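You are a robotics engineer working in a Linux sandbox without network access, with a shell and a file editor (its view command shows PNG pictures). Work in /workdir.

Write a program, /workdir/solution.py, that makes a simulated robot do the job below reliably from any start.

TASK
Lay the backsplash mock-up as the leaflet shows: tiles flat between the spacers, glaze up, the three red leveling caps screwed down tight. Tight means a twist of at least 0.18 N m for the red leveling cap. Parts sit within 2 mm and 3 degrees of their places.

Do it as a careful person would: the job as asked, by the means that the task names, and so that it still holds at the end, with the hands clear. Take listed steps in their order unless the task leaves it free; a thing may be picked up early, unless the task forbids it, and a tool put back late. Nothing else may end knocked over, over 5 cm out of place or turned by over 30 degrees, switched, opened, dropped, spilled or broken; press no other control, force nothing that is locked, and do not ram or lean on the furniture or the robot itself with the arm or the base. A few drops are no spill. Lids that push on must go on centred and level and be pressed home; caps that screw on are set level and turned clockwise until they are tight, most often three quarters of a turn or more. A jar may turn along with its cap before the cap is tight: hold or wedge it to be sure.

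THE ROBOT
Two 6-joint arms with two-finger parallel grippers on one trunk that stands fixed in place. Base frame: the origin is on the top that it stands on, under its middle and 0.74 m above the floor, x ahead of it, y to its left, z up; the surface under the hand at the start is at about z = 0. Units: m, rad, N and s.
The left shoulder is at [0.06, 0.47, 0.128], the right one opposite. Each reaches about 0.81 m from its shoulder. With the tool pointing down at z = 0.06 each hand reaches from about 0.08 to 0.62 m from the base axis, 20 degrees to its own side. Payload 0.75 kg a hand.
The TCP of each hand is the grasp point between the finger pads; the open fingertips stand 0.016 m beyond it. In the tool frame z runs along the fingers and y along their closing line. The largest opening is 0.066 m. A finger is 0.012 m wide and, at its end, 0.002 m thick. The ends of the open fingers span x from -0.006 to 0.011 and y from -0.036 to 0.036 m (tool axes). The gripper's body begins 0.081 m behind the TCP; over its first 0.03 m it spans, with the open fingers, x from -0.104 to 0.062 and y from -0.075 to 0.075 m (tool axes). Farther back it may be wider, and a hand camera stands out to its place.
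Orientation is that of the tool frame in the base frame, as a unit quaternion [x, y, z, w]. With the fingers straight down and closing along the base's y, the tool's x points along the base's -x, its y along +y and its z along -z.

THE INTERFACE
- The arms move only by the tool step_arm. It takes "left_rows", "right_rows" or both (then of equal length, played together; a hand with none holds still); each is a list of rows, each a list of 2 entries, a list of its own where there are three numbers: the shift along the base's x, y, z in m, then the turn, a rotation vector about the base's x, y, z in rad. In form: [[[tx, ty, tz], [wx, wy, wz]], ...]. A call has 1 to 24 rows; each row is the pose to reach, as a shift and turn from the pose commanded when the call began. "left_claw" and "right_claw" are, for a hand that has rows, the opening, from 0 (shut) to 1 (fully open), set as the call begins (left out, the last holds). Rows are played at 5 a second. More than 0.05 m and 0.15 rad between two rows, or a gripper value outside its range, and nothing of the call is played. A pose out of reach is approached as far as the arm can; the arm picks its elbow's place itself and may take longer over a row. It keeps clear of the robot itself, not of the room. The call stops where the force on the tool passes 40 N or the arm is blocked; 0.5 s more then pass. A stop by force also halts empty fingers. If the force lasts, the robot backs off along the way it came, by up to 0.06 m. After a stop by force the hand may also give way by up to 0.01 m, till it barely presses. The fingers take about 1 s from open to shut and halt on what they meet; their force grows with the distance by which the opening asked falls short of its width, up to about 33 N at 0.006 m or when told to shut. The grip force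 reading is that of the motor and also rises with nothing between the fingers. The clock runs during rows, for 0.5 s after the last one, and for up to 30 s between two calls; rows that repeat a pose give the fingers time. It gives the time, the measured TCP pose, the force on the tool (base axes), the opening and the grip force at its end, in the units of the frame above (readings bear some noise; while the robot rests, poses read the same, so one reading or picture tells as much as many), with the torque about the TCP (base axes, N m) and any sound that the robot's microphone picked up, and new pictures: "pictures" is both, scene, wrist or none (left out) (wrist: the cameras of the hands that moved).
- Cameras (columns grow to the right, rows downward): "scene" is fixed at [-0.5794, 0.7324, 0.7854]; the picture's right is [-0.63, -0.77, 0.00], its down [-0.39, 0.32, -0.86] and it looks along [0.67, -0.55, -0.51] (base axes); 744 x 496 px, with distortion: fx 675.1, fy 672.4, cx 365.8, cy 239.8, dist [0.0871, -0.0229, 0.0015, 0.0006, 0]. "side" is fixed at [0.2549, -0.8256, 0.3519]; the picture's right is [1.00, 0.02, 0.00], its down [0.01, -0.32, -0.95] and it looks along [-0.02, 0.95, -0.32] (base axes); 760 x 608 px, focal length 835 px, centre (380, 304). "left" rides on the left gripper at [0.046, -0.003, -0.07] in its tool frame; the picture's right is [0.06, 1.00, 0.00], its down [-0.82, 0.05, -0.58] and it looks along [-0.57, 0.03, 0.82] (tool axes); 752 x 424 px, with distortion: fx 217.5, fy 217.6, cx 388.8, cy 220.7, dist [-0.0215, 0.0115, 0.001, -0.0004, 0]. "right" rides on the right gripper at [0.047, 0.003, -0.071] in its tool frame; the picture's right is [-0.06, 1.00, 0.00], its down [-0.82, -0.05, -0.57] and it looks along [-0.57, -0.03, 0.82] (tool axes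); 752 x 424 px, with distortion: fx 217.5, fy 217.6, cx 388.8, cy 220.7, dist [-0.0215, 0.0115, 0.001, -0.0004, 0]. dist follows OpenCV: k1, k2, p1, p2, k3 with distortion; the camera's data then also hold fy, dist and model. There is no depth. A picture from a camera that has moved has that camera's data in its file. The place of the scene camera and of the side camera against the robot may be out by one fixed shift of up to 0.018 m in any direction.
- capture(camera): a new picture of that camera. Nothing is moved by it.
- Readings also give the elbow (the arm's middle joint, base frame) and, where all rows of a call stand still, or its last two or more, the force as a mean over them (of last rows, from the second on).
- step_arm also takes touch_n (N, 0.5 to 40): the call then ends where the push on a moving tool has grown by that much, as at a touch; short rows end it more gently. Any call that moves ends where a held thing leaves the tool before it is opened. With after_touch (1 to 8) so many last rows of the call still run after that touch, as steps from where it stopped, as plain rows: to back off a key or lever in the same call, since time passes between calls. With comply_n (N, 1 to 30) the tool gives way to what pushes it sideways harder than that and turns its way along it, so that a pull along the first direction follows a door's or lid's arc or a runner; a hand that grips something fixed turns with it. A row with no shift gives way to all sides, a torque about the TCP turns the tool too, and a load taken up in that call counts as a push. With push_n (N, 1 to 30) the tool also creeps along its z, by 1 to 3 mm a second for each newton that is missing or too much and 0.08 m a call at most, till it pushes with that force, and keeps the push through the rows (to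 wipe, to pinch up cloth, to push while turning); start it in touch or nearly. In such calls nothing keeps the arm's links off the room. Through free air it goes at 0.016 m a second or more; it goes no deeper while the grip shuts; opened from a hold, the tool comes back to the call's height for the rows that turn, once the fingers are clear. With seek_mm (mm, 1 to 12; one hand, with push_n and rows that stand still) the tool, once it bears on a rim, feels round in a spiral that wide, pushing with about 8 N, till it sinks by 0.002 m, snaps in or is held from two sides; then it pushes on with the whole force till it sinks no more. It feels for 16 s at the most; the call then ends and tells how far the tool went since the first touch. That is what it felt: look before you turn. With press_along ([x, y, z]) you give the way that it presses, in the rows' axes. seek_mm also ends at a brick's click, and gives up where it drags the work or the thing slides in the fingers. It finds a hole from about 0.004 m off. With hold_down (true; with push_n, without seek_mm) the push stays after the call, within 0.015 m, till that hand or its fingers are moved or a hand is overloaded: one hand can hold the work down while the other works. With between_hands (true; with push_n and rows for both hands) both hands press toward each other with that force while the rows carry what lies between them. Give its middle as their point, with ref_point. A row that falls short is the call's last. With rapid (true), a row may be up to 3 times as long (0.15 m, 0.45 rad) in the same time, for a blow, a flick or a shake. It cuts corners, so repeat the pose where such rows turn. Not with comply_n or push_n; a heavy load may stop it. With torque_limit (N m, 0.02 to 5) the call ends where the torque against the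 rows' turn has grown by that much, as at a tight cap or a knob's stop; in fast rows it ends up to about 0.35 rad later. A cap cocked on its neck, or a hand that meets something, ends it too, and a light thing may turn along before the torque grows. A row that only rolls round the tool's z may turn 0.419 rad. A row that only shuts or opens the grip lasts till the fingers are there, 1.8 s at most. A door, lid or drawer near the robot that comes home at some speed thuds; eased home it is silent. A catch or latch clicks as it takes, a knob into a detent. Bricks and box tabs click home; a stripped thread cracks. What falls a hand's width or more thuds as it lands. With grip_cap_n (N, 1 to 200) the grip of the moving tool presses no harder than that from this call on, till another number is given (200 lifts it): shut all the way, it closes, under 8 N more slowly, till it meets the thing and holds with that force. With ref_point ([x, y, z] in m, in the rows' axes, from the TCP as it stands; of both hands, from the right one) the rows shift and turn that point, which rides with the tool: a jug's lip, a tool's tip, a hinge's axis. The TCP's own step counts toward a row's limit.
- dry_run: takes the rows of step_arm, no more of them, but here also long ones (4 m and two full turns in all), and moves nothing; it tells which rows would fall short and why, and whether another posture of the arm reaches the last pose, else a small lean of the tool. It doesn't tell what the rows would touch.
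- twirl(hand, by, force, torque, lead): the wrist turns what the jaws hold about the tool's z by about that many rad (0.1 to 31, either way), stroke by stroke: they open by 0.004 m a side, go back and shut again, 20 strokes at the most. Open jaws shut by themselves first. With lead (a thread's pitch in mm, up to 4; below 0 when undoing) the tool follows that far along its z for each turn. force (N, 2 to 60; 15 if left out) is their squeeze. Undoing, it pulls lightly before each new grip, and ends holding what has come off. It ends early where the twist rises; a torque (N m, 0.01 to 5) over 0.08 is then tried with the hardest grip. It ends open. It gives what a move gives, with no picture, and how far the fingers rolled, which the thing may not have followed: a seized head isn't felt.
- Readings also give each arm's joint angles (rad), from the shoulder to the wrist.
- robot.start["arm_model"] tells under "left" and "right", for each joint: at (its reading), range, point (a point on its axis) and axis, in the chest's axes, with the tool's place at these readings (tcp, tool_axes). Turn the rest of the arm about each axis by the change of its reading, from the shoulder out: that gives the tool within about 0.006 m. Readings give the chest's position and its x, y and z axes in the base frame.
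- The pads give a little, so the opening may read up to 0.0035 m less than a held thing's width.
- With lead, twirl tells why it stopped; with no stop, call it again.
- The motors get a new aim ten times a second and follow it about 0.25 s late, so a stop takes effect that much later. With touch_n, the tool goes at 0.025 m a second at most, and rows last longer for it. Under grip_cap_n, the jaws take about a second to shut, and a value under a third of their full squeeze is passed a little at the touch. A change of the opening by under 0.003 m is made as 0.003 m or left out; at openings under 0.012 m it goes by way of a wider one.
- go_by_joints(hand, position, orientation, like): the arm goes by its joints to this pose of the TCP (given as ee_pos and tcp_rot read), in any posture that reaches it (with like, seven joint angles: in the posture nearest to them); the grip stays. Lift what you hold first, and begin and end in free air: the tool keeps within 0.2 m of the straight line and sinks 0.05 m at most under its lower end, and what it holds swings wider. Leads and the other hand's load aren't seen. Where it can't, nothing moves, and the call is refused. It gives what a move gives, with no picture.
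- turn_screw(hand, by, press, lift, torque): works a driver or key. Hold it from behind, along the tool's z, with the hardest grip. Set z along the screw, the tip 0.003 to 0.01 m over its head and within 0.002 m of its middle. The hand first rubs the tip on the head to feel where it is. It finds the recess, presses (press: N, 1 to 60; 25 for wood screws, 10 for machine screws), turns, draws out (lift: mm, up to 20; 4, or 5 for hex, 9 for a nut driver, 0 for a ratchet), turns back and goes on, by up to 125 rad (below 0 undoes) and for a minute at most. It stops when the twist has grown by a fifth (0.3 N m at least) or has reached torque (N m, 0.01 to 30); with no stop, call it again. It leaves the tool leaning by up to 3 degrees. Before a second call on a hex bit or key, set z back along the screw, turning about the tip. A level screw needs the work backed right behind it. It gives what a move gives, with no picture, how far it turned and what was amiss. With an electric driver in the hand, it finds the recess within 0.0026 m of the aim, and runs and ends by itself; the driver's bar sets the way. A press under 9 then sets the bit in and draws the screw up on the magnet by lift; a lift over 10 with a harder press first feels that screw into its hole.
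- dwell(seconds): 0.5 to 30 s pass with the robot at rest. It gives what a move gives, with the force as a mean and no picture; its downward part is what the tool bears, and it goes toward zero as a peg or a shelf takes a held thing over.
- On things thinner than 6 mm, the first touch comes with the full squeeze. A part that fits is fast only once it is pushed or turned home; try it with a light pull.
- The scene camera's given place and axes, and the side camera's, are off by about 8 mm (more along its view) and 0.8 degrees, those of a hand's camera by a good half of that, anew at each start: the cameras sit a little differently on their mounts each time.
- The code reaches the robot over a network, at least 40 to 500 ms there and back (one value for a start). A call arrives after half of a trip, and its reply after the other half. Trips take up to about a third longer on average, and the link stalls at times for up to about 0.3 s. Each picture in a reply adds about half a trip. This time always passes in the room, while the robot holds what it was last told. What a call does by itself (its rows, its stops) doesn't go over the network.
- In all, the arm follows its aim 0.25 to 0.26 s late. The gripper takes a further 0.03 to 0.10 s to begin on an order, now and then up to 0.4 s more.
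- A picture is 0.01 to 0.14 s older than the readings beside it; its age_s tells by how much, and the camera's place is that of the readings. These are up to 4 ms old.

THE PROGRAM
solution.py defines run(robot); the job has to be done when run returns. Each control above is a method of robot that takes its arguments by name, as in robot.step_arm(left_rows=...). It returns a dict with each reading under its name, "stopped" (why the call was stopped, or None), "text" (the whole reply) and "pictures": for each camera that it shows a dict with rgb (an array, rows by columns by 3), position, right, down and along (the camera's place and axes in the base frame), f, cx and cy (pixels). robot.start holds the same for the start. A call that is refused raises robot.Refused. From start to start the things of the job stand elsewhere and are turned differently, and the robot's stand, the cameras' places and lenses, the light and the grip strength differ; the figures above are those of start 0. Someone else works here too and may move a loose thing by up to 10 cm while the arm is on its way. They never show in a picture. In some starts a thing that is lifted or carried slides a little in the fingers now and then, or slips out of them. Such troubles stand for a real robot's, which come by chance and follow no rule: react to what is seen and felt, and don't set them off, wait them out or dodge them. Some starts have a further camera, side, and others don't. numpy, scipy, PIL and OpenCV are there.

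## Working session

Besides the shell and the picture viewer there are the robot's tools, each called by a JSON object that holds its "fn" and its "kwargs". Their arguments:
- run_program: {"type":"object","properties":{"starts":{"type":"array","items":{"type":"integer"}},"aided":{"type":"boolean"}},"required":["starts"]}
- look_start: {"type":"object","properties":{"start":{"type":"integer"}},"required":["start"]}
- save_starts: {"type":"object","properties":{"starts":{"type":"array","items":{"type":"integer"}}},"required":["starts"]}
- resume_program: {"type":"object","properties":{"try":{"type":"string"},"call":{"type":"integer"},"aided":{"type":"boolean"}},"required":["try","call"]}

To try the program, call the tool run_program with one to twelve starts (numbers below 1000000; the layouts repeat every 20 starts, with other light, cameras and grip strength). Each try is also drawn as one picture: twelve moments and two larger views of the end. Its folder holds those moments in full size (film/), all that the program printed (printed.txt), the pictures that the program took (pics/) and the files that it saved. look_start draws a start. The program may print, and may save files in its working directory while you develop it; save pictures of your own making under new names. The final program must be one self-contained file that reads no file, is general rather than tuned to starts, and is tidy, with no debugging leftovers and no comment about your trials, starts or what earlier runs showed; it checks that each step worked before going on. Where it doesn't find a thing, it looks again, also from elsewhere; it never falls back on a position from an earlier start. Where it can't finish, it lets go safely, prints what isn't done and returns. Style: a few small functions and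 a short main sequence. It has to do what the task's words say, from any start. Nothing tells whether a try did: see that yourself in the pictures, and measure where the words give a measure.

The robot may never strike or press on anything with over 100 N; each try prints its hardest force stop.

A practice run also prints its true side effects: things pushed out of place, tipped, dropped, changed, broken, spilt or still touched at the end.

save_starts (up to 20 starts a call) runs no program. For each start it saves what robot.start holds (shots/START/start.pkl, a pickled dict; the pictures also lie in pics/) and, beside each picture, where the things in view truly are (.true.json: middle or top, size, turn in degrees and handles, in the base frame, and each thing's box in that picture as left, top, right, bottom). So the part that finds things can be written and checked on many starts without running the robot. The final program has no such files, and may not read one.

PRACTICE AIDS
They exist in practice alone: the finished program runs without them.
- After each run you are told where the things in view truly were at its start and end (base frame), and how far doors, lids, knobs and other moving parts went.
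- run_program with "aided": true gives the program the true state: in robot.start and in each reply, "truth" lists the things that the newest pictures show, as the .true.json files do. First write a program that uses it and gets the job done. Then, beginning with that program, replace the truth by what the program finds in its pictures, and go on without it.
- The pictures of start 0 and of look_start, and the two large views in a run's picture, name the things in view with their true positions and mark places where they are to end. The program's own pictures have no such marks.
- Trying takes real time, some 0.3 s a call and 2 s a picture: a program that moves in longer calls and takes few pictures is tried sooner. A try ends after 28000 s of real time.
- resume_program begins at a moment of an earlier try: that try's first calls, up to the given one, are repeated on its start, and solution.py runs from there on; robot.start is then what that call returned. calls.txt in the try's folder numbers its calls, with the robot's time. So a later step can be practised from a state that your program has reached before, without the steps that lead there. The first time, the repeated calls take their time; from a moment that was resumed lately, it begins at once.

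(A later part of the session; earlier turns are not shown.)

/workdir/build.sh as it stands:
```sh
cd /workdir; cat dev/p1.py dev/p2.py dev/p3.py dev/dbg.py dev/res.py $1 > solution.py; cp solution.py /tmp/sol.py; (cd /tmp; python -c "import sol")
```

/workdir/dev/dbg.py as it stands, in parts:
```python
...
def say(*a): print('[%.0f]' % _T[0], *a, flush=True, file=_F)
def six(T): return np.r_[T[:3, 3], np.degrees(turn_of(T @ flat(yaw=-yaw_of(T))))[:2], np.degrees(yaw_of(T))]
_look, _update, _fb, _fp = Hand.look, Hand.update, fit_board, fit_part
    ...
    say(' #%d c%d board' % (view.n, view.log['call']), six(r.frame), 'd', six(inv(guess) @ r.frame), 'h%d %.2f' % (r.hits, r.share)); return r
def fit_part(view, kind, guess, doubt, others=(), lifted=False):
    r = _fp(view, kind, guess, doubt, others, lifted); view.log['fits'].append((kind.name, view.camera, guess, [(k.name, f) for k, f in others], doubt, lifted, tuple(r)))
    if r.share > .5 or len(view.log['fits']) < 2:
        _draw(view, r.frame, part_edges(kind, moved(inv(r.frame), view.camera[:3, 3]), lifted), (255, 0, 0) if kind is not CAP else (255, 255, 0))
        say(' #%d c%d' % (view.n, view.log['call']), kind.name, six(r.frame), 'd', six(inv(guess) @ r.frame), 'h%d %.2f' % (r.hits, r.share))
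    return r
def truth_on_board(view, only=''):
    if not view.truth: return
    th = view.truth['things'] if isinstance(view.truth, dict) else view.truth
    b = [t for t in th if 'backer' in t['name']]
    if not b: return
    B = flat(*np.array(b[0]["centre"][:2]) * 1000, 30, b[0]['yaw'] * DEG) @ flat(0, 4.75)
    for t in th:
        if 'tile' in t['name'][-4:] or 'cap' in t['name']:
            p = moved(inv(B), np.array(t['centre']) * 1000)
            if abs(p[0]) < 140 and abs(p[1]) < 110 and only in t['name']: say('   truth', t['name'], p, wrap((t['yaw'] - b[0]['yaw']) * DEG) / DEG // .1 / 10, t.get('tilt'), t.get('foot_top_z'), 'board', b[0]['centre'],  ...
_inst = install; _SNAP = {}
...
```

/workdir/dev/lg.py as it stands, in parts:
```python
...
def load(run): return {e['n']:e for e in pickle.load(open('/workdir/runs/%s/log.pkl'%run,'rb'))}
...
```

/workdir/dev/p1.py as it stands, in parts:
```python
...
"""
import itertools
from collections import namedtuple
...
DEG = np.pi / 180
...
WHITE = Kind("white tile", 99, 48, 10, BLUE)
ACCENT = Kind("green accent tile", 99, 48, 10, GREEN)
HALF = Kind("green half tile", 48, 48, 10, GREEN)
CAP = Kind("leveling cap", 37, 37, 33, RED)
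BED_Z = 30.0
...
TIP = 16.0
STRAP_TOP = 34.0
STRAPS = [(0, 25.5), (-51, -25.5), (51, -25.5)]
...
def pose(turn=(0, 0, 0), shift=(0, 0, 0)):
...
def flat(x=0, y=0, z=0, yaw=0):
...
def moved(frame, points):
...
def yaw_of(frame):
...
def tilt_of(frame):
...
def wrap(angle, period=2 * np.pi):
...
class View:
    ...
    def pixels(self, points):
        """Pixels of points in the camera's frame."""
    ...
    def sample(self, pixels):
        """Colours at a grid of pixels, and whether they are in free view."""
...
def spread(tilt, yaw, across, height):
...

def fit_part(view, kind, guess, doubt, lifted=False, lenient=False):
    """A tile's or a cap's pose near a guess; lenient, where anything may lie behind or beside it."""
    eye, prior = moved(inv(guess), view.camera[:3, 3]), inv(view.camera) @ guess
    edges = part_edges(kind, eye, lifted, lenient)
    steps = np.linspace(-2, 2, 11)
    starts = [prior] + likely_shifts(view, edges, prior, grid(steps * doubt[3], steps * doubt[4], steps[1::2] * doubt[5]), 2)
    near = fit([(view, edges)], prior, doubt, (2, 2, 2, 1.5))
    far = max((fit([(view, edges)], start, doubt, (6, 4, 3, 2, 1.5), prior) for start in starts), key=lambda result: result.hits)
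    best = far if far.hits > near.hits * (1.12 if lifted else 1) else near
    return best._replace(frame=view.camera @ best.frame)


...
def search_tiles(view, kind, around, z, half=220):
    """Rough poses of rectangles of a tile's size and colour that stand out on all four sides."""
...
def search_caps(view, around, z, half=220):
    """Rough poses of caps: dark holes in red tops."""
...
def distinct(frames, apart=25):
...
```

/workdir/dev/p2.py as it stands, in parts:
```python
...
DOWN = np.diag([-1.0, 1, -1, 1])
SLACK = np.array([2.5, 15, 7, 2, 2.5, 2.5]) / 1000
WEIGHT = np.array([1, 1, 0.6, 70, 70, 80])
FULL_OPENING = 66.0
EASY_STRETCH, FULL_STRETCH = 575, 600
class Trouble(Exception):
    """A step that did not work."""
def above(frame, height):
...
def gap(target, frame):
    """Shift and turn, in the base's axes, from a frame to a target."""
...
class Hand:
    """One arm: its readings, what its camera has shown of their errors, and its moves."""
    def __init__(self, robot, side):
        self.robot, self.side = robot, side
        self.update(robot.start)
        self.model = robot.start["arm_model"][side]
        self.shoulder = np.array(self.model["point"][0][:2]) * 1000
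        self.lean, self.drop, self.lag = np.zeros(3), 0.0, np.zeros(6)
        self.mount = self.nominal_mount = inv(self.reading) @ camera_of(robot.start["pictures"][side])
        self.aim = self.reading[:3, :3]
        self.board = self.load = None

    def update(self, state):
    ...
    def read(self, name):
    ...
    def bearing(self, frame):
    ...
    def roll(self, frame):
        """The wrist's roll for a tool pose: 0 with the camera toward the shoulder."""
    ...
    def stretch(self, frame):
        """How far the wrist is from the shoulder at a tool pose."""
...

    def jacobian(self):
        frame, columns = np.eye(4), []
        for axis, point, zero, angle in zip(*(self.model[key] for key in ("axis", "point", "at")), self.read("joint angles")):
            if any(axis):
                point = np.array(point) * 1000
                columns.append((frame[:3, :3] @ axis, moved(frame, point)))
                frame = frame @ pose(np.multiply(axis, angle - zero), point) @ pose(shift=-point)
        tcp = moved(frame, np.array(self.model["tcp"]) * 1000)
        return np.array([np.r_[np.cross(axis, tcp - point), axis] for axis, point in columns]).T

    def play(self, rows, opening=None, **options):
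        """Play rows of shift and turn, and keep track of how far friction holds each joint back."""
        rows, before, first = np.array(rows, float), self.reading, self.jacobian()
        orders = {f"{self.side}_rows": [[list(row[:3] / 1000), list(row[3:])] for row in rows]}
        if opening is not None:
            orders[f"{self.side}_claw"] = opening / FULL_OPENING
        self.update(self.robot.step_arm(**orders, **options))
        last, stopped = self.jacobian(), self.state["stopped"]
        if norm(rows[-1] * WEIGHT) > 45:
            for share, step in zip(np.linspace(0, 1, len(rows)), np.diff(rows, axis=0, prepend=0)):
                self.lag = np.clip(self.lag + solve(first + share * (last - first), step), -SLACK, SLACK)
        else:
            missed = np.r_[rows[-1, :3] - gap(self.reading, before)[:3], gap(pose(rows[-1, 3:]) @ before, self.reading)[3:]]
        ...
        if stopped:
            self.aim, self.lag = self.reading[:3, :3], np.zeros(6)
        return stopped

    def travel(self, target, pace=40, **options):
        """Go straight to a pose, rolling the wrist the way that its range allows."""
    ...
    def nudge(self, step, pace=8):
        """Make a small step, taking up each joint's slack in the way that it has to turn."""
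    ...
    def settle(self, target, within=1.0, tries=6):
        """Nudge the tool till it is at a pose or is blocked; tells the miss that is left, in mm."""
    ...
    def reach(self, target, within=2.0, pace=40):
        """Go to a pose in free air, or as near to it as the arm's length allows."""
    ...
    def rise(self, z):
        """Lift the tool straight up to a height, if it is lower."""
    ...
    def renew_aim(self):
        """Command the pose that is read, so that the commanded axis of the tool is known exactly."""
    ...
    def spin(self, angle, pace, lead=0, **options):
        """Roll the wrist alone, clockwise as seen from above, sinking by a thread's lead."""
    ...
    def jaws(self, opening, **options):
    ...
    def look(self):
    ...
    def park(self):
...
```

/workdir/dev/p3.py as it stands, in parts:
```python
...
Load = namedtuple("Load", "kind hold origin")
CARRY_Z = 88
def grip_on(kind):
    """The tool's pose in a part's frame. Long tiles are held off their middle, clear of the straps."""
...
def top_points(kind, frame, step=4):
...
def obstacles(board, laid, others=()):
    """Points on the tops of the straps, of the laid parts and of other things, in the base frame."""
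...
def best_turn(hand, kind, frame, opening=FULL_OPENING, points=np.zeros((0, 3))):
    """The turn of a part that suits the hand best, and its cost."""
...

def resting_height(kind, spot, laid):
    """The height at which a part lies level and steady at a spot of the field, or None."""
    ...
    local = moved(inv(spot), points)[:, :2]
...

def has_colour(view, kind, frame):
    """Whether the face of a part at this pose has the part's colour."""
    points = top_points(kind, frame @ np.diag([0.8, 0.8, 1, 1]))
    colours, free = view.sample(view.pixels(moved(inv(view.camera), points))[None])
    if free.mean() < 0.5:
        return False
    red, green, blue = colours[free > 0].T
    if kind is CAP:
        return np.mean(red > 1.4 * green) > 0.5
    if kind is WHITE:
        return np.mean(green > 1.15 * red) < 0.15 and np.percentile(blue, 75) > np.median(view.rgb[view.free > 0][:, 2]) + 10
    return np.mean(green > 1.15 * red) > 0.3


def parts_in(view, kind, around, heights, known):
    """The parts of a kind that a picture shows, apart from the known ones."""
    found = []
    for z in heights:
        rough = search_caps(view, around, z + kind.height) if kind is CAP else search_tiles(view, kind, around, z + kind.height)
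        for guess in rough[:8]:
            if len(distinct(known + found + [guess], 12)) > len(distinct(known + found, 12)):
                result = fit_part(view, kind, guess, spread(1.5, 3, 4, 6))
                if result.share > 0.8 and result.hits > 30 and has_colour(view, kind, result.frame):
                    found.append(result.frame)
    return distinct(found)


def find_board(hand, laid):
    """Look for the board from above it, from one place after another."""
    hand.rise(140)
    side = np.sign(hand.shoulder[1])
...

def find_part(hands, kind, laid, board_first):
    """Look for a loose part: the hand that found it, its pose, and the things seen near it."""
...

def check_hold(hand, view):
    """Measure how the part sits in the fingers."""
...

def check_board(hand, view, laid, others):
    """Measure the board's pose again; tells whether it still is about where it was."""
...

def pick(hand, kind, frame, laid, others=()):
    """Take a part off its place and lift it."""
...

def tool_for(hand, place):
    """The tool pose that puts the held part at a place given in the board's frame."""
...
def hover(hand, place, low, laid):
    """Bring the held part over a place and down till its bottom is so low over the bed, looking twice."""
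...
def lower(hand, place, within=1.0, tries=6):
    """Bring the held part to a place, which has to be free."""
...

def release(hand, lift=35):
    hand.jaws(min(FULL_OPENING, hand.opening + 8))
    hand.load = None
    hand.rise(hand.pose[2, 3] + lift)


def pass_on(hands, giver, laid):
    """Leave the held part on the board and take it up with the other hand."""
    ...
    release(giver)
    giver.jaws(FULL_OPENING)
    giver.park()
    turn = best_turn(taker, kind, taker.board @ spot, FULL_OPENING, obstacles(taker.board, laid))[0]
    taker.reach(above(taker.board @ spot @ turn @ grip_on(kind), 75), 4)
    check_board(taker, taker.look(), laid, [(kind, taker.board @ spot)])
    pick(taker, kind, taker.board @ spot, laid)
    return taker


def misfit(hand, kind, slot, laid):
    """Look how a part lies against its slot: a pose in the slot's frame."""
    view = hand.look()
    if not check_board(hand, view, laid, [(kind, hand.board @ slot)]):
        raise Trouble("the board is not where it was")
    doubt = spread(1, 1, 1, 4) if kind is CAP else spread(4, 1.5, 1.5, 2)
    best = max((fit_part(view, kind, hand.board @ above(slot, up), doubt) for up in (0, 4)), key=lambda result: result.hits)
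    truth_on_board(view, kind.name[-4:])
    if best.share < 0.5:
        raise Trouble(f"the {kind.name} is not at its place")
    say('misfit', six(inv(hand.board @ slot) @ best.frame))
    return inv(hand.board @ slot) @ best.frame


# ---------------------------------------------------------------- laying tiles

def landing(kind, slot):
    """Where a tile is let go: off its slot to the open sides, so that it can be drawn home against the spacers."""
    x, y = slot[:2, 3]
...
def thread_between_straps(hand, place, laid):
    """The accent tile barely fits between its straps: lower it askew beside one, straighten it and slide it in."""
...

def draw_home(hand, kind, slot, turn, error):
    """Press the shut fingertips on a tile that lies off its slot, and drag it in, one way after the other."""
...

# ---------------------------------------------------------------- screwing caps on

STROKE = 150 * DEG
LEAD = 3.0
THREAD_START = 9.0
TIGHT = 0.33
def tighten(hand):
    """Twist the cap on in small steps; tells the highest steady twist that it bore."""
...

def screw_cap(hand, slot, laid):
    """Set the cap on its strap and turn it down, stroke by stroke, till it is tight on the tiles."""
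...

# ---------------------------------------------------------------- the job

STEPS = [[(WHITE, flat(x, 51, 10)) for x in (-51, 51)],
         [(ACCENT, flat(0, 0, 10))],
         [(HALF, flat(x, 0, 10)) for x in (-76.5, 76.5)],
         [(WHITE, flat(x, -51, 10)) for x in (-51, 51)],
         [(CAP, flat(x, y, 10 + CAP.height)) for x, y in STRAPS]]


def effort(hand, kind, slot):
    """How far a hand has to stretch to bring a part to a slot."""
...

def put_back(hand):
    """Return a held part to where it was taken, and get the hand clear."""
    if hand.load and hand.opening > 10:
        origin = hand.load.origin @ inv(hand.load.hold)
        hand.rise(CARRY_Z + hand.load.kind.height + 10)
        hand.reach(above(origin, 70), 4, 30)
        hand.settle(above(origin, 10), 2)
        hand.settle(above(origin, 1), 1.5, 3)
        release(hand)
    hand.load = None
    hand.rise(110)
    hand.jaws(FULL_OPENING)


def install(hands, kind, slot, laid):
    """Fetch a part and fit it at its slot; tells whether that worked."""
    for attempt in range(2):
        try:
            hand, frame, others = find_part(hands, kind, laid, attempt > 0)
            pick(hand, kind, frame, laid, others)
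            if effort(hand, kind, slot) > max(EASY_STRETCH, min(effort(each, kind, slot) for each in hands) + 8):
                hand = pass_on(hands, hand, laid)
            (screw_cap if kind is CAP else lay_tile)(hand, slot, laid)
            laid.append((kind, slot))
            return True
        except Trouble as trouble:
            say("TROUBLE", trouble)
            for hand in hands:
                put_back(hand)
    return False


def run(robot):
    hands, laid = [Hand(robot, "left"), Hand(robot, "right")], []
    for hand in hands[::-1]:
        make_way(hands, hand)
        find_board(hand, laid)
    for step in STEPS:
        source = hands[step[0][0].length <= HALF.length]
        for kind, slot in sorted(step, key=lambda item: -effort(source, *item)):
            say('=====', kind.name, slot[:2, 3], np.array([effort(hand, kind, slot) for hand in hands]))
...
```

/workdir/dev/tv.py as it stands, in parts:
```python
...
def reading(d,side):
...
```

```bash
cd /workdir && cp dev/p3.py dev/p3_old.py && python - <<'EOF'
s=open('dev/p2.py').read()
s=s.replace('''WEIGHT = np.array''','''SAGGED = SLACK * (0, 1, 1, 0, 0, 0)
WEIGHT = np.array''',1)
s=s.replace("self.aim, self.lag = self.reading[:3, :3], np.zeros(6)","self.aim, self.lag = self.reading[:3, :3], SAGGED")
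s=s.replace('''        self.aim = self.reading[:3, :3]
        self.update(self.robot.go_by_joints''','''        self.aim, self.lag = self.reading[:3, :3], SAGGED
        self.update(self.robot.go_by_joints''')
s=s.replace('''    def jacobian(self):''','''    def leaned(self, frame):
        """A tool pose, leaned about the fingertips as far as the arm's length asks for."""
        tip, axis = moved(frame, FINGERTIP), moved(flat(yaw=self.bearing(frame)), (0, -DEG, 0))
        for _ in range(20):
            if self.stretch(frame) > EASY_STRETCH:
                frame = pose(axis, tip) @ pose(shift=-tip) @ frame
        return frame

    def jacobian(self):''')
s=s.replace('''FULL_OPENING = 66.0''','''FINGERTIP = np.array([3.7, 0, TIP])
FULL_OPENING = 66.0''')
open('dev/p2.py','w').write(s)

s=open('dev/p3.py').read()
def cut(a,b,new):
    global s
    i=s.index(a); j=s.index(b,i) if b else len(s); s=s[:i]+new+s[j:]

cut('def resting_height','def resting_height','''def grasp(hand, kind, frame, points):
    """A part's pose, turned to suit the hand, and the tool's pose in it; None where the fingers have no room."""
    for shallower in (0, 3.5):
        turn, cost = best_turn(hand, kind, above(frame, shallower), FULL_OPENING, points)
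        if cost < 100:
            return frame @ turn, above(grip_on(kind), shallower)
    return None


''')
cut('def has_colour','def find_board','''def has_colour(view, kind, frame):
    """Whether the face of a part at this pose has the part's colour."""
    points = top_points(kind, frame @ np.diag([0.8, 0.8, 1, 1]))
    colours, free = view.sample(view.pixels(moved(inv(view.camera), points))[None])
    if free.mean() < 0.5:
        return False
    red, green, blue = colours[free > 0].T
    if kind is CAP:
        return np.mean(red > 1.4 * green) > 0.5
    if kind is not WHITE:
        return np.mean(green > 1.15 * red) > 0.3
    around = view.rgb[view.free > 0]
    wood = np.percentile((around[:, 0] + 10) / (around[:, 2] + 10), 75)
    return (np.mean(green > 1.15 * red) < 0.15 and np.median((red + 10) / (blue + 10)) < 0.87 * wood
            and np.percentile(blue, 75) > np.median(around[:, 2]) + 10)


def parts_in(view, kind, around, z, known):
    """The parts of a kind that a picture shows at about a height, apart from those in line with known ones."""
    eye, found = view.camera[:3, 3], []
    for guess in (search_caps(view, around, z + kind.height) if kind is CAP else search_tiles(view, kind, around, z + kind.height))[:8]:
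        sights = [frame[:3, 3] - eye for frame in known + found]
        if all(norm(np.cross(guess[:3, 3] - eye, sight)) > 16 * norm(sight) for sight in sights):
            result = fit_part(view, kind, guess, spread(1.5, 3, 4, 6))
            if result.share > 0.8 and result.hits > 30 and has_colour(view, kind, result.frame):
                found.append(result.frame)
    return distinct(found)


''')
cut('def find_part','def check_hold','''def survey(hands, laid):
    for hand in hands[::-1]:
        make_way(hands, hand)
        find_board(hand, laid)


def find_parts(hands, kind, laid, board_first):
    """Look from one place after another for loose parts; yields the hand, the part's pose and the things near it."""
    home, away = hands if kind.length > HALF.length else hands[::-1]
    carrier = [(home, x, y) for x, y in ((280, 295), (350, 260), (210, 330), (300, 400))]
    board = [(home, 240, 150), (home, 270, 50), (away, 270, 50)]
    for hand, x, y in (board + carrier if board_first else carrier + board) + [(away, 240, 150), (away, 280, 280)]:
        make_way(hands, hand)
        around = (x + 50, y * np.sign(hand.shoulder[1]))
        hand.rise(140)
        hand.travel(flat(x, around[1], 230) @ DOWN, 48)
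        view = hand.look()
        known = [hand.board @ frame for other, frame in laid if other.colour is kind.colour]
        for z in (BED_Z + 6, 5) if y < 200 else (14, BED_Z + 6):
            found = parts_in(view, kind, around, z, known)
            for frame in sorted(found, key=lambda frame: abs(frame[1, 3])):
                if y > 200 or abs(frame[1, 3]) < 220:
                    others = [(other, near) for other in (HALF, CAP) if kind in (HALF, CAP) and other is not kind
                              for near in parts_in(view, other, around, z, [])]
                    yield hand, frame, others + [(kind, near) for near in found if near is not frame]


def make_way(hands, worker):
    for hand in hands:
        if hand is not worker and abs(hand.pose[1, 3]) < 280:
            hand.park()


''')
cut('def check_hold','def check_board','''def holds(hand):
    return hand.load and ((20 < hand.opening < 31) if hand.load.kind is CAP else (44 < hand.opening < 51))


def check_hold(hand, view):
    """Measure how the part sits in the fingers; it may have slid or swung between them."""
    kind, hold, origin = hand.load
    if not holds(hand):
        raise Trouble(f"the {kind.name} is not in the fingers")
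    near, far = (fit_part(view, kind, hand.pose @ hold, doubt, True, True) for doubt in (
        np.array([2 * DEG, 3 * DEG, 1.5 * DEG, 2, 0.7, 1.5]), np.array([2 * DEG, 8 * DEG, 1.5 * DEG, 5, 0.7, 3])))
    best = far if far.hits > 1.25 * near.hits else near
    if best.share < 0.4:
        raise Trouble(f"the {kind.name} has slipped in the fingers")
    hand.load = Load(kind, inv(hand.pose) @ best.frame, origin)
    say('hold', six(inv(hand.load.hold @ grip_on(kind))), hand.opening, 'FAR' * (best is far))


''')
cut('def pick','def tool_for','''def pick(hand, kind, frame, grip):
    """Take a part off its place and lift it."""
    say('pick', hand.side, kind.name, grip[2, 3] - grip_on(kind)[2, 3])
    for height, doubt in ((70, spread(2, 2, 6, 4)), (22, spread(1.5, 1.5, 2, 2))):
        hand.reach(frame @ above(grip, height), 2 if height < 50 else 4)
        if kind is CAP and height > 50:
            hand.renew_aim()
        result = fit_part(hand.look(), kind, frame, doubt)
        if result.share < 0.7:
            raise Trouble(f"the {kind.name} is not where it was seen")
        frame = result.frame
    hand.settle(frame @ above(grip, 10), 2)
    miss = hand.settle(frame @ grip)
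    say('miss', miss, gap(frame @ grip, hand.pose)[:3])
    if miss > 3:
        raise Trouble(f"the fingers do not get down beside the {kind.name}")
    hold = inv(hand.pose) @ frame
    hold[1, 3] = 0
    hand.load = Load(kind, hold, frame)
    hand.jaws(0)
    hand.rise(hand.pose[2, 3] + 14)
    check_hold(hand, hand.look())
    hand.rise(CARRY_Z + kind.height + grip[2, 3])


''')
s=s.replace('''def release(hand, lift=35):
    hand.jaws(min(FULL_OPENING, hand.opening + 8))
    hand.load = None
    hand.rise(hand.pose[2, 3] + lift)
''','''def release(hand):
    hand.jaws(min(FULL_OPENING, hand.opening + 8))
    hand.load = None
    hand.rise(hand.pose[2, 3] + 38)
    hand.jaws(FULL_OPENING)
''')
cut('''    giver.jaws(FULL_OPENING)
    giver.park()''','# ---------------------------------------------------------------- laying tiles','''    giver.park()
    turn = best_turn(taker, kind, taker.board @ spot, FULL_OPENING, obstacles(taker.board, laid))[0]
    taker.reach(above(taker.board @ spot @ turn @ grip_on(kind), 75), 4)
    check_board(taker, taker.look(), laid, [(kind, taker.board @ spot)])
    pick(taker, kind, taker.board @ spot @ turn, grip_on(kind))
    return taker


def misfit(hand, kind, slot, laid):
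    """Look how a part lies against its slot: a pose in the slot's frame, or None if it is not there."""
    view = hand.look()
    if not check_board(hand, view, laid, [(kind, hand.board @ slot)]):
        raise Trouble("the board is not where it was")
    place = hand.board @ slot
    doubt = spread(1, 1, 1, 4) if kind is CAP else spread(4, 1.5, 2.5, 2)
    best = max((fit_part(view, kind, above(place, up), doubt, lenient=True) for up in (0, 4)), key=lambda result: result.hits)
    if kind is not CAP:
        seated = fit_part(view, kind, place, spread(0.05, 0.5, 0.5, 0.15), lenient=True)
        if seated.hits > 0.85 * best.hits and abs((inv(place) @ seated.frame)[:2, 3]).max() < 1.4:
            best = seated
    truth_on_board(view, kind.name[-4:], slot)
    say('misfit', six(inv(place) @ best.frame), '%.2f' % best.share)
    return inv(place) @ best.frame if best.share > 0.55 else None


''')
s=s.replace("so that it can be drawn home against the spacers","so that it can be pushed home against the spacers")
cut('def draw_home','# ---------------------------------------------------------------- screwing','''def set_tile(hand, slot, laid):
    """Leave the held tile on the spacers of its slot."""
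    kind = hand.load.kind
    place = landing(kind, slot)
    turn = best_turn(hand, kind, hand.board @ slot, 56, obstacles(hand.board, []))[0]
    if kind is ACCENT:
        thread_between_straps(hand, slot @ turn, laid)
    else:
        hover(hand, place @ turn, STRAP_TOP + 6 if slot[1, 3] <= 0 else 20, laid)
        lower(hand, above(place @ turn, 8), 1.5)
        lower(hand, place @ turn)
    release(hand)


def push_in(hand, face, way, turn):
    """Sweep the shut fingertips over a slot's edge, just above the laid tiles, from so far out as the way is long."""
    start, middle, end = (hand.leaned(hand.board @ flat(*(face - way * share)) @ turn @ flat(*FINGERTIP) @ DOWN) for share in (1, 0.5, 0))
    hand.reach(above(start, 25), 4)
    hand.settle(above(start, 8), 2)
    hand.settle(start, 1.2, 4)
    for station in (middle, end):
        say('push', moved(inv(hand.board), moved(hand.pose, FINGERTIP)) - face, 'lean %.0f' % (tilt_of(start) / DEG))
        hand.nudge(gap(station, hand.pose), pace=2)
    say('pushed', moved(inv(hand.board), moved(hand.pose, FINGERTIP)) - face)
    hand.nudge(gap(above(middle, 4), hand.pose))
    hand.rise(hand.pose[2, 3] + 22)


def push_home(hand, kind, slot, turn, error):
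    """Push a tile that rests on its spacers into its slot, from each side on which it stands over or is raised."""
    off = error[:2, 3] + 25 * error[2, :2]
    skew = wrap(yaw_of(error), np.pi / 2) * (kind.length - kind.width)
    end = np.sign(skew * off[1]) * (abs(skew) > 1.5)
    off[1] += end * skew
    hand.jaws(0)
    for axis in (0, 1) if kind is WHITE and not end else (1, 0):
        if abs(off[axis]) > min(1, 0.9 * abs(off).max()):
            outward = np.eye(3)[axis] * np.sign(off[axis])
            edge = slot[:3, 3] + outward * (kind.length, kind.width, 0) / 2 + (0, 0, 1.8)
            way = -outward * (10 + abs(error[axis, 3]) + axis * abs(skew))
            faces = [edge + (along, 0, 0) for along in ((30 * end, 24, -24) if axis else (0,))]
            push_in(hand, next(face for face in faces if norm(face[:2] - STRAPS, axis=1).min() > 20 or face is faces[-1]), way, turn)


def seat_tile(hand, kind, slot, laid):
    """Push a tile home till it is seen to lie flat in its slot; tells whether it was there."""
    turn = best_turn(hand, kind, hand.board @ slot, 56, obstacles(hand.board, []))[0]
    for _ in range(6):
        hand.jaws(FULL_OPENING)
        hand.reach(above(hand.board @ slot @ turn @ grip_on(kind), 45), 5)
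        error = misfit(hand, kind, slot, laid)
        if error is None:
            return False
        highest = error[2, 3] + abs(error[2, :2]) @ (kind.length / 2, kind.width / 2)
        if highest < 3.2 and abs(error[:2, 3]).max() < 1.6:
            return True
        push_home(hand, kind, slot, turn, error)
    raise Trouble(f"the {kind.name} does not settle between its spacers")


''')
cut('def screw_cap','# ---------------------------------------------------------------- the job','''def wound_back(hand, slot):
    """A cap's slot, turned so that the wrist has a whole stroke before it."""
    return slot @ flat(yaw=STROKE - hand.roll(hand.board @ slot @ grip_on(CAP)))


def set_cap(hand, slot, laid):
    """Set the held cap over its strap and start it on the thread."""
    place = wound_back(hand, slot)
    hover(hand, place, STRAP_TOP + 8, laid)
    lower(hand, above(place, STRAP_TOP + 3 - WHITE.height), 0.9)
    hand.nudge(gap(tool_for(hand, above(place, THREAD_START + 1)), hand.pose))
    hand.spin(2 * STROKE, 0.25, LEAD, torque_limit=0.22, push_n=3)
    say('started', six(inv(hand.board @ slot) @ hand.pose @ inv(grip_on(CAP))), 'twist %.2f' % hand.twist, hand.opening)
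    hand.load = None
    hand.jaws(FULL_OPENING)
    hand.spin(hand.roll(hand.pose) - STROKE, 0.4)


def screw_down(hand, kind, slot, laid):
    """Turn a cap down, stroke by stroke, till it is tight on the tiles; tells whether it was there."""
    place, twist, resists = wound_back(hand, slot), 0, False
    if norm(gap(hand.board @ place @ grip_on(CAP), hand.pose)[:3]) > 30:
        hand.reach(hand.board @ above(place, 60) @ grip_on(CAP), 3)
        hand.renew_aim()
    for _ in range(12):
        error = misfit(hand, kind, slot, laid)
        if error is None:
            return False
        height = error[2, 3]
        if twist >= TIGHT and height < 2.5:
            return True
        if hand.pose[2, 3] > BED_Z + slot[2, 3] + 25:
            hand.reach(hand.board @ above(place, height + 20) @ grip_on(CAP))
        hand.settle(hand.board @ above(place, height) @ grip_on(CAP))
        hand.jaws(0)
        if resists and height < 2.5:
            twist = tighten(hand)
        else:
            push = {"push_n": 3} if height > THREAD_START - 1 else {}
            resists = hand.spin(2 * STROKE, 0.25 if height > 4 else 0.12, LEAD, torque_limit=0.22, **push)
        say('turned', six(inv(hand.board @ slot) @ hand.pose @ inv(grip_on(CAP))), 'twist %.2f' % hand.twist, hand.opening)
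        hand.jaws(FULL_OPENING)
        if twist >= TIGHT:
            hand.rise(hand.pose[2, 3] + 40)
        else:
            hand.spin(hand.roll(hand.pose) - STROKE, 0.4)
    raise Trouble("the leveling cap does not get tight")


''')
cut('def put_back',None,'''def put_back(hand):
    """Return a held part to where it was taken, and get the hand clear."""
    if hand.load:
        hand.jaws(0)
    if holds(hand):
        origin = hand.load.origin @ inv(hand.load.hold)
        hand.rise(CARRY_Z + hand.load.kind.height + 10)
        hand.reach(above(origin, 70), 4, 30)
        hand.settle(above(origin, 10), 2)
        hand.settle(above(origin, 1), 1.5, 3)
    hand.load = None
    hand.jaws(min(FULL_OPENING, hand.opening + 8))
    hand.rise(120)
    hand.jaws(FULL_OPENING)


def bring(hands, kind, slot, laid, board_first):
    """Fetch a part and leave it at its slot; tells the hand that is to finish the step."""
    best = min(hands, key=lambda hand: effort(hand, kind, slot))
    for hand, frame, others in find_parts(hands, kind, laid, board_first):
        off = inv(hand.board @ slot) @ frame
        if norm(off[:2, 3]) < 12 and (kind is CAP or abs(wrap(yaw_of(off), np.pi / 2 if kind is HALF else np.pi)) < 6 * DEG):
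            return best
        choice = grasp(hand, kind, frame, obstacles(hand.board, laid, others))
        if choice:
            pick(hand, kind, *choice)
            if effort(hand, kind, slot) > max(EASY_STRETCH, effort(best, kind, slot) + 8):
                hand = pass_on(hands, hand, laid)
            (set_cap if kind is CAP else set_tile)(hand, slot, laid)
            return hand
    raise Trouble(f"no loose {kind.name} is to be seen within reach")


def install(hands, kind, slot, laid):
    """Fit a part at its slot. After a mishap, put down what is held, look round and take the step up again."""
    hand, reason = None, f"the {kind.name} does not stay at its place"
    for attempt in range(ATTEMPTS):
        try:
            if attempt:
                for each in hands:
                    put_back(each)
                survey(hands, laid)
            hand = hand or bring(hands, kind, slot, laid, attempt > 0)
            make_way(hands, hand)
            if (screw_down if kind is CAP else seat_tile)(hand, kind, slot, laid):
                return laid.append((kind, slot))
            hand = None
        except (Trouble, hands[0].robot.Refused) as trouble:
            say("TROUBLE", trouble)
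            reason = trouble
    raise Trouble(reason)


def run(robot):
    hands, laid = [Hand(robot, "left"), Hand(robot, "right")], []
    try:
        survey(hands, laid)
        for step in STEPS:
            source = hands[step[0][0].length <= HALF.length]
            for kind, slot in sorted(step, key=lambda item: -effort(source, *item)):
                say('=====', kind.name, slot[:2, 3], np.array([effort(hand, kind, slot) for hand in hands]))
                install(hands, kind, slot, laid)
    except (Trouble, robot.Refused) as trouble:
        print("Not done:", ", ".join(kind.name for kind, _ in sum(STEPS, [])[len(laid):]), "-", trouble)
    for hand in hands:
        with contextlib.suppress(Trouble, robot.Refused):
            put_back(hand)
            hand.park()
''')
s=s.replace('''         [(CAP, flat(x, y, 10 + CAP.height)) for x, y in STRAPS]]
''','''         [(CAP, flat(x, y, 10 + CAP.height)) for x, y in STRAPS]]
ATTEMPTS = 4
''')
open('dev/p3.py','w').write(s)

s=open('dev/p1.py').read()
s=s.replace("import itertools","import contextlib\nimport itertools")
open('dev/p1.py','w').write(s)

s=open('dev/dbg.py').read()
s=s.replace("def fit_part(view, kind, guess, doubt, others=(), lifted=False):","def fit_part(view, kind, guess, doubt, lifted=False, lenient=False):")
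s=s.replace("r = _fp(view, kind, guess, doubt, others, lifted); view.log['fits'].append((kind.name, view.camera, guess, [(k.name, f) for k, f in others], doubt, lifted, tuple(r)))","r = _fp(view, kind, guess, doubt, lifted, lenient); view.log['fits'].append((kind.name, view.camera, guess, [], doubt, lifted, tuple(r)))")
s=s.replace("def truth_on_board(view, only=''):","def truth_on_board(view, only, slot):")
s=s.replace("if abs(p[0]) < 140 and abs(p[1]) < 110 and only in t['name']: say('   truth', t['name'], p, wrap((t['yaw'] - b[0]['yaw']) * DEG) / DEG // .1 / 10, t.get('tilt'), t.get('foot_top_z'), 'board', b[0]['centre'], b[0]['yaw'])",
 "if norm(p[:2] - slot[:2, 3]) < 25 and only in t['name']: say('   true', p - slot[:3, 3] + (0, 0, 5 if 'tile' in only else 17), wrap((t['yaw'] - b[0]['yaw']) * DEG, np.pi / 2) / DEG // .1 / 10, t.get('tilt'))")
open('dev/dbg.py','w').write(s)
EOF
sh build.sh && grep -n "make_way(hands, hand)" solution.py | head; sed -n '/^def find_board/,/^def survey/p' dev/p3.py | head -5
```

```text
740:        make_way(hands, hand)
750:        make_way(hands, hand)
1111:            make_way(hands, hand)
def find_board(hand, laid):
    """Look for the board from above it, from one place after another."""
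    hand.rise(140)
    side = np.sign(hand.shoulder[1])
    for x, y, z, yaw in ((260, 20, 230, 0), (310, 50, 220, 0), (200, 0, 240, 0), (300, 90, 230, -1.3)):
```

```bash
cd /workdir && python - <<'EOF'
s=open('dev/p3.py').read()
s=s.replace("push_in(hand, next(face for face in faces if norm(face[:2] - STRAPS, axis=1).min() > 20 or face is faces[-1]), way, turn)",
"push_in(hand, max(faces, key=lambda face: min(20, *norm(face[:2] - STRAPS, axis=1))), way, turn)")
open('dev/p3.py','w').write(s)
EOF
sh build.sh
```

```text
(no output)
```

{"fn": "run_program", "kwargs": {"starts": [1,3,17], "aided": true}}

```text
start 1: the program crashed; ended at 764 s after 459 calls; force stops 0; side effects: none; picture: runs/020_start1/film.png
truly, at the start (base frame, m): tile backer board middle [0.329, 0.011, 0.032], turned -93.0 degrees; white field tile middle [0.268, 0.366, 0.021], turned -90.0 degrees; white field tile middle [0.268, 0.234, 0.021], turned -90.0 degrees; white field tile middle [0.35, 0.234, 0.021], turned -90.0 degrees; white field tile middle [0.432, 0.366, 0.021], turned -90.0 degrees; green accent tile middle [0.35, 0.366, 0.021], turned -90.0 degrees; green half tile middle [0.374, -0.253, 0.021], turned -97.0 degrees; green half tile middle [0.364, -0.339, 0.021], turned -97.0 degrees; red leveling cap middle [0.293, -0.215, 0.026], turned -97.0 degrees; red leveling cap middle [0.284, -0.286, 0.026], turned -97.0 degrees; red leveling cap middle [0.276, -0.357, 0.026], turned -97.0 degrees; black accent tile middle [0.432, 0.234, 0.021], turned -90.0 degrees; wide tile carrier middle [0.35, 0.3, 0.008], turned -90.0 degrees; tile leaflet middle [0.583, 0.024, 0.133], turned -90.0 degrees; small tile carrier middle [0.329, -0.291, 0.008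], turned -97.0 degrees; orange crew t-shirt middle [0.557, -0.418, 0.044], its own corners (two of the hem, then the upper outer ends) [[0.463, -0.425, 0.003], [0.567, -0.399, 0.002], [0.476, -0.546, 0.012], [0.488, -0.358, 0.001]], the middle of its top edge [0.667, -0.449, 0.005], 12% lying open
truly, at the end (base frame, m): tile backer board middle [0.329, 0.011, 0.032], turned -93.0 degrees; white field tile middle [0.285, 0.064, 0.035], turned -92.0 degrees; white field tile middle [0.387, 0.06, 0.035], turned -93.0 degrees; white field tile middle [0.382, -0.042, 0.035], turned 87.0 degrees; white field tile middle [0.28, -0.038, 0.035], turned -93.0 degrees; green accent tile middle [0.334, 0.011, 0.035], turned -93.0 degrees; green half tile middle [0.337, 0.088, 0.035], turned 178.0 degrees; green half tile middle [0.33, -0.065, 0.035], turned 177.0 degrees; red leveling cap middle [0.293, -0.215, 0.026], turned -97.0 degrees; red leveling cap middle [0.284, -0.286, 0.026], turned -97.0 degrees; red leveling cap middle [0.276, -0.357, 0.026], turned -97.0 degrees; small tile carrier middle [0.329, -0.291, 0.008], turned -97.0 degrees; black accent tile middle [0.432, 0.234, 0.021], turned -90.0 degrees; wide tile carrier middle [0.35, 0.3, 0.008], turned -90.0 degrees; tile leaflet middle [0.583, 0.024, 0.133], turned -90.0 degrees; orange crew t-shirt middle [0.557, -0.418, 0.044], its own corners (two of the hem, then the upper outer ends) [[0.463, -0.425, 0.003], [0.567, -0.399, 0.002], [0.476, -0.546, 0.012], [0.488, -0.358, 0.001]], the middle of its top edge [0.667, -0.449, 0.005], 12% lying open
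Traceback (most recent call last):
  File "solution.py", line 1112, in install
    if (screw_down if kind is CAP else seat_tile)(hand, kind, slot, laid):
       ~~~~~~~~~~~~~~~~~~~~~~~~~~~~~~~~~~~~~~~~~~^^^^^^^^^^^^^^^^^^^^^^^^
  File "solution.py", line 981, in seat_tile
    raise Trouble(f"the {kind.name} does not settle between its spacers")
<run_path>.Trouble: the white tile does not settle between its spacers

During handling of the above exception, another exception occurred:

Traceback (most recent call last):
  File "solution.py", line 1129, in run
    install(hands, kind, slot, laid)
    ~~~~~~~^^^^^^^^^^^^^^^^^^^^^^^^^
  File "solution.py", line 1207, in install
    return _inst(hands, kind, slot, laid)
  File "solution.py", line 1115, in install
    except (Trouble, hands[0].robot.Refused) as trouble:
TypeError: catching classes that do not inherit from BaseException is not allowed

During handling of the above exception, another exception occurred:

Traceback (most recent call last):
  File "solution.py", line 1211, in run
    try: _run(_Cap(robot))
         ~~~~^^^^^^^^^^^^^
  File "solution.py", line 1130, in run
    except (Trouble, robot.Refused) as trouble:
TypeError: catching classes that do not inherit from BaseException is not allowed

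start 3: the program crashed; ended at 454 s after 313 calls; force stops 0; side effects: wj tile is still touched; picture: runs/020_start3/film.png
truly, at the start (base frame, m): tile backer board middle [0.352, 0.003, 0.032], turned -83.0 degrees; white field tile middle [0.268, 0.366, 0.021], turned -90.0 degrees; white field tile middle [0.268, 0.234, 0.021], turned -90.0 degrees; white field tile middle [0.35, 0.234, 0.021], turned -90.0 degrees; white field tile middle [0.432, 0.366, 0.021], turned -90.0 degrees; green accent tile middle [0.35, 0.366, 0.021], turned -90.0 degrees; green half tile middle [0.349, -0.238, 0.021], turned 118.0 degrees; green half tile middle [0.385, -0.331, 0.021], turned -79.0 degrees; red leveling cap middle [0.278, -0.235, 0.026], turned -79.0 degrees; red leveling cap middle [0.293, -0.305, 0.026], turned -79.0 degrees; red leveling cap middle [0.324, -0.361, 0.026], turned -15.0 degrees; small tile carrier middle [0.337, -0.296, 0.008], turned -79.0 degrees; black accent tile middle [0.432, 0.234, 0.021], turned -90.0 degrees; wide tile carrier middle [0.35, 0.3, 0.008], turned -90.0 degrees; tile leaflet middle [0.605, -0.019, 0.133], turned -91.0 degrees; orange crew t-shirt middle [0.557, -0.418, 0.044], its own corners (two of the hem, then the upper outer ends) [[0.463, -0.425, 0.003], [0.567, -0.399, 0.002], [0.476, -0.546, 0.012], [0.488, -0.358, 0.001]], the middle of its top edge [0.667, -0.449, 0.005], 12% lying open
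truly, at the end (base frame, m): tile backer board middle [0.355, 0.001, 0.032], turned -83.0 degrees; white field tile middle [0.27, 0.366, 0.021], turned -90.0 degrees; white field tile middle [0.405, 0.057, 0.035], turned -83.0 degrees; white field tile middle [0.416, -0.043, 0.035], turned 97.0 degrees; white field tile middle [0.436, 0.365, 0.093], turned -90.0 degrees; green accent tile middle [0.36, 0.001, 0.035], turned -84.0 degrees; green half tile middle [0.352, 0.077, 0.035], turned -174.0 degrees; green half tile middle [0.369, -0.074, 0.035], turned 7.0 degrees; red leveling cap middle [0.278, -0.235, 0.026], turned -79.0 degrees; red leveling cap middle [0.293, -0.305, 0.026], turned -79.0 degrees; red leveling cap middle [0.324, -0.361, 0.026], turned -15.0 degrees; wide tile carrier middle [0.352, 0.3, 0.008], turned -90.0 degrees; black accent tile middle [0.433, 0.233, 0.021], turned -90.0 degrees; small tile carrier middle [0.337, -0.296, 0.008], turned -79.0 degrees; orange crew t-shirt middle [0.557, -0.418, 0.044], its own corners (two of the hem, then the upper outer ends) [[0.463, -0.425, 0.003], [0.567, -0.399, 0.002], [0.476, -0.546, 0.012], [0.488, -0.358, 0.001]], the middle of its top edge [0.667, -0.449, 0.005], 12% lying open; subpanel cover middle [0.43, 0.31, -0.287], turned -90.0 degrees
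Traceback (most recent call last):
  File "solution.py", line 1110, in install
    hand = hand or bring(hands, kind, slot, laid, attempt > 0)
                   ~~~~~^^^^^^^^^^^^^^^^^^^^^^^^^^^^^^^^^^^^^^
  File "solution.py", line 1095, in bring
    hand = pass_on(hands, hand, laid)
  File "solution.py", line 865, in pass_on
    spot = relay_spot(hands, kind, laid)
  File "solution.py", line 686, in relay_spot
    raise Trouble(f"there is no place to pass the {kind.name} from hand to hand")
<run_path>.Trouble: there is no place to pass the white tile from hand to hand

During handling of the above exception, another exception occurred:

Traceback (most recent call last):
  File "solution.py", line 1129, in run
    install(hands, kind, slot, laid)
    ~~~~~~~^^^^^^^^^^^^^^^^^^^^^^^^^
  File "solution.py", line 1207, in install
    return _inst(hands, kind, slot, laid)
  File "solution.py", line 1115, in install
    except (Trouble, hands[0].robot.Refused) as trouble:
TypeError: catching classes that do not inherit from BaseException is not allowed

During handling of the above exception, another exception occurred:

Traceback (most recent call last):
  File "solution.py", line 1211, in run
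    try: _run(_Cap(robot))
         ~~~~^^^^^^^^^^^^^
  File "solution.py", line 1130, in run
    except (Trouble, robot.Refused) as trouble:
TypeError: catching classes that do not inherit from BaseException is not allowed

start 17: the program crashed; ended at 42 s after 21 calls; force stops 0; side effects: wj tile board is still touched; picture: runs/020_start17/film.png
truly, at the start (base frame, m): tile backer board middle [0.29, -0.046, 0.032], turned -19.0 degrees; white field tile middle [0.262, 0.317, 0.021], turned -87.0 degrees; white field tile middle [0.269, 0.185, 0.021], turned -87.0 degrees; white field tile middle [0.351, 0.189, 0.021], turned -87.0 degrees; white field tile middle [0.426, 0.325, 0.021], turned -87.0 degrees; green accent tile middle [0.344, 0.321, 0.021], turned -87.0 degrees; green half tile middle [0.39, -0.291, 0.021], turned -92.0 degrees; green half tile middle [0.379, -0.362, 0.021], turned -62.0 degrees; red leveling cap middle [0.306, -0.259, 0.026], turned -92.0 degrees; red leveling cap middle [0.289, -0.341, 0.026], turned 48.0 degrees; red leveling cap middle [0.301, -0.403, 0.026], turned -92.0 degrees; black accent tile middle [0.433, 0.194, 0.021], turned -87.0 degrees; wide tile carrier middle [0.347, 0.255, 0.008], turned -87.0 degrees; small tile carrier middle [0.348, -0.332, 0.008], turned -92.0 degrees; tile leaflet middle [0.612, -0.073, 0.133], turned -94.0 degrees; orange crew t-shirt middle [0.557, -0.468, 0.044], its own corners (two of the hem, then the upper outer ends) [[0.463, -0.475, 0.003], [0.567, -0.449, 0.002], [0.476, -0.596, 0.012], [0.488, -0.408, 0.001]], the middle of its top edge [0.667, -0.499, 0.005], 12% lying open
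truly, at the end (base frame, m): tile backer board middle [0.29, -0.046, 0.032], turned -19.0 degrees; white field tile middle [0.262, 0.317, 0.021], turned -87.0 degrees; white field tile middle [0.269, 0.185, 0.021], turned -87.0 degrees; white field tile middle [0.351, 0.189, 0.021], turned -87.0 degrees; white field tile middle [0.426, 0.325, 0.021], turned -87.0 degrees; green accent tile middle [0.344, 0.321, 0.021], turned -87.0 degrees; green half tile middle [0.39, -0.291, 0.021], turned -92.0 degrees; green half tile middle [0.379, -0.362, 0.021], turned -62.0 degrees; red leveling cap middle [0.306, -0.259, 0.026], turned -92.0 degrees; red leveling cap middle [0.289, -0.341, 0.026], turned 48.0 degrees; red leveling cap middle [0.301, -0.403, 0.026], turned -92.0 degrees; wide tile carrier middle [0.347, 0.255, 0.008], turned -87.0 degrees; black accent tile middle [0.433, 0.194, 0.021], turned -87.0 degrees; small tile carrier middle [0.348, -0.332, 0.008], turned -92.0 degrees; orange crew t-shirt middle [0.557, -0.468, 0.044], its own corners (two of the hem, then the upper outer ends) [[0.463, -0.475, 0.003], [0.567, -0.449, 0.002], [0.476, -0.596, 0.012], [0.488, -0.408, 0.001]], the middle of its top edge [0.667, -0.499, 0.005], 12% lying open; tile leaflet middle [0.612, -0.073, 0.133], turned -94.0 degrees
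Traceback (most recent call last):
  File "solution.py", line 1110, in install
    hand = hand or bring(hands, kind, slot, laid, attempt > 0)
                   ~~~~~^^^^^^^^^^^^^^^^^^^^^^^^^^^^^^^^^^^^^^
  File "solution.py", line 1093, in bring
    pick(hand, kind, *choice)
    ~~~~^^^^^^^^^^^^^^^^^^^^^
  File "solution.py", line 816, in pick
    raise Trouble(f"the fingers do not get down beside the {kind.name}")
<run_path>.Trouble: the fingers do not get down beside the white tile

During handling of the above exception, another exception occurred:

Traceback (most recent call last):
  File "solution.py", line 1129, in run
    install(hands, kind, slot, laid)
    ~~~~~~~^^^^^^^^^^^^^^^^^^^^^^^^^
  File "solution.py", line 1207, in install
    return _inst(hands, kind, slot, laid)
  File "solution.py", line 1115, in install
    except (Trouble, hands[0].robot.Refused) as trouble:
TypeError: catching classes that do not inherit from BaseException is not allowed

During handling of the above exception, another exception occurred:

Traceback (most recent call last):
  File "solution.py", line 1211, in run
    try: _run(_Cap(robot))
         ~~~~^^^^^^^^^^^^^
  File "solution.py", line 1130, in run
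    except (Trouble, robot.Refused) as trouble:
TypeError: catching classes that do not inherit from BaseException is not allowed
```

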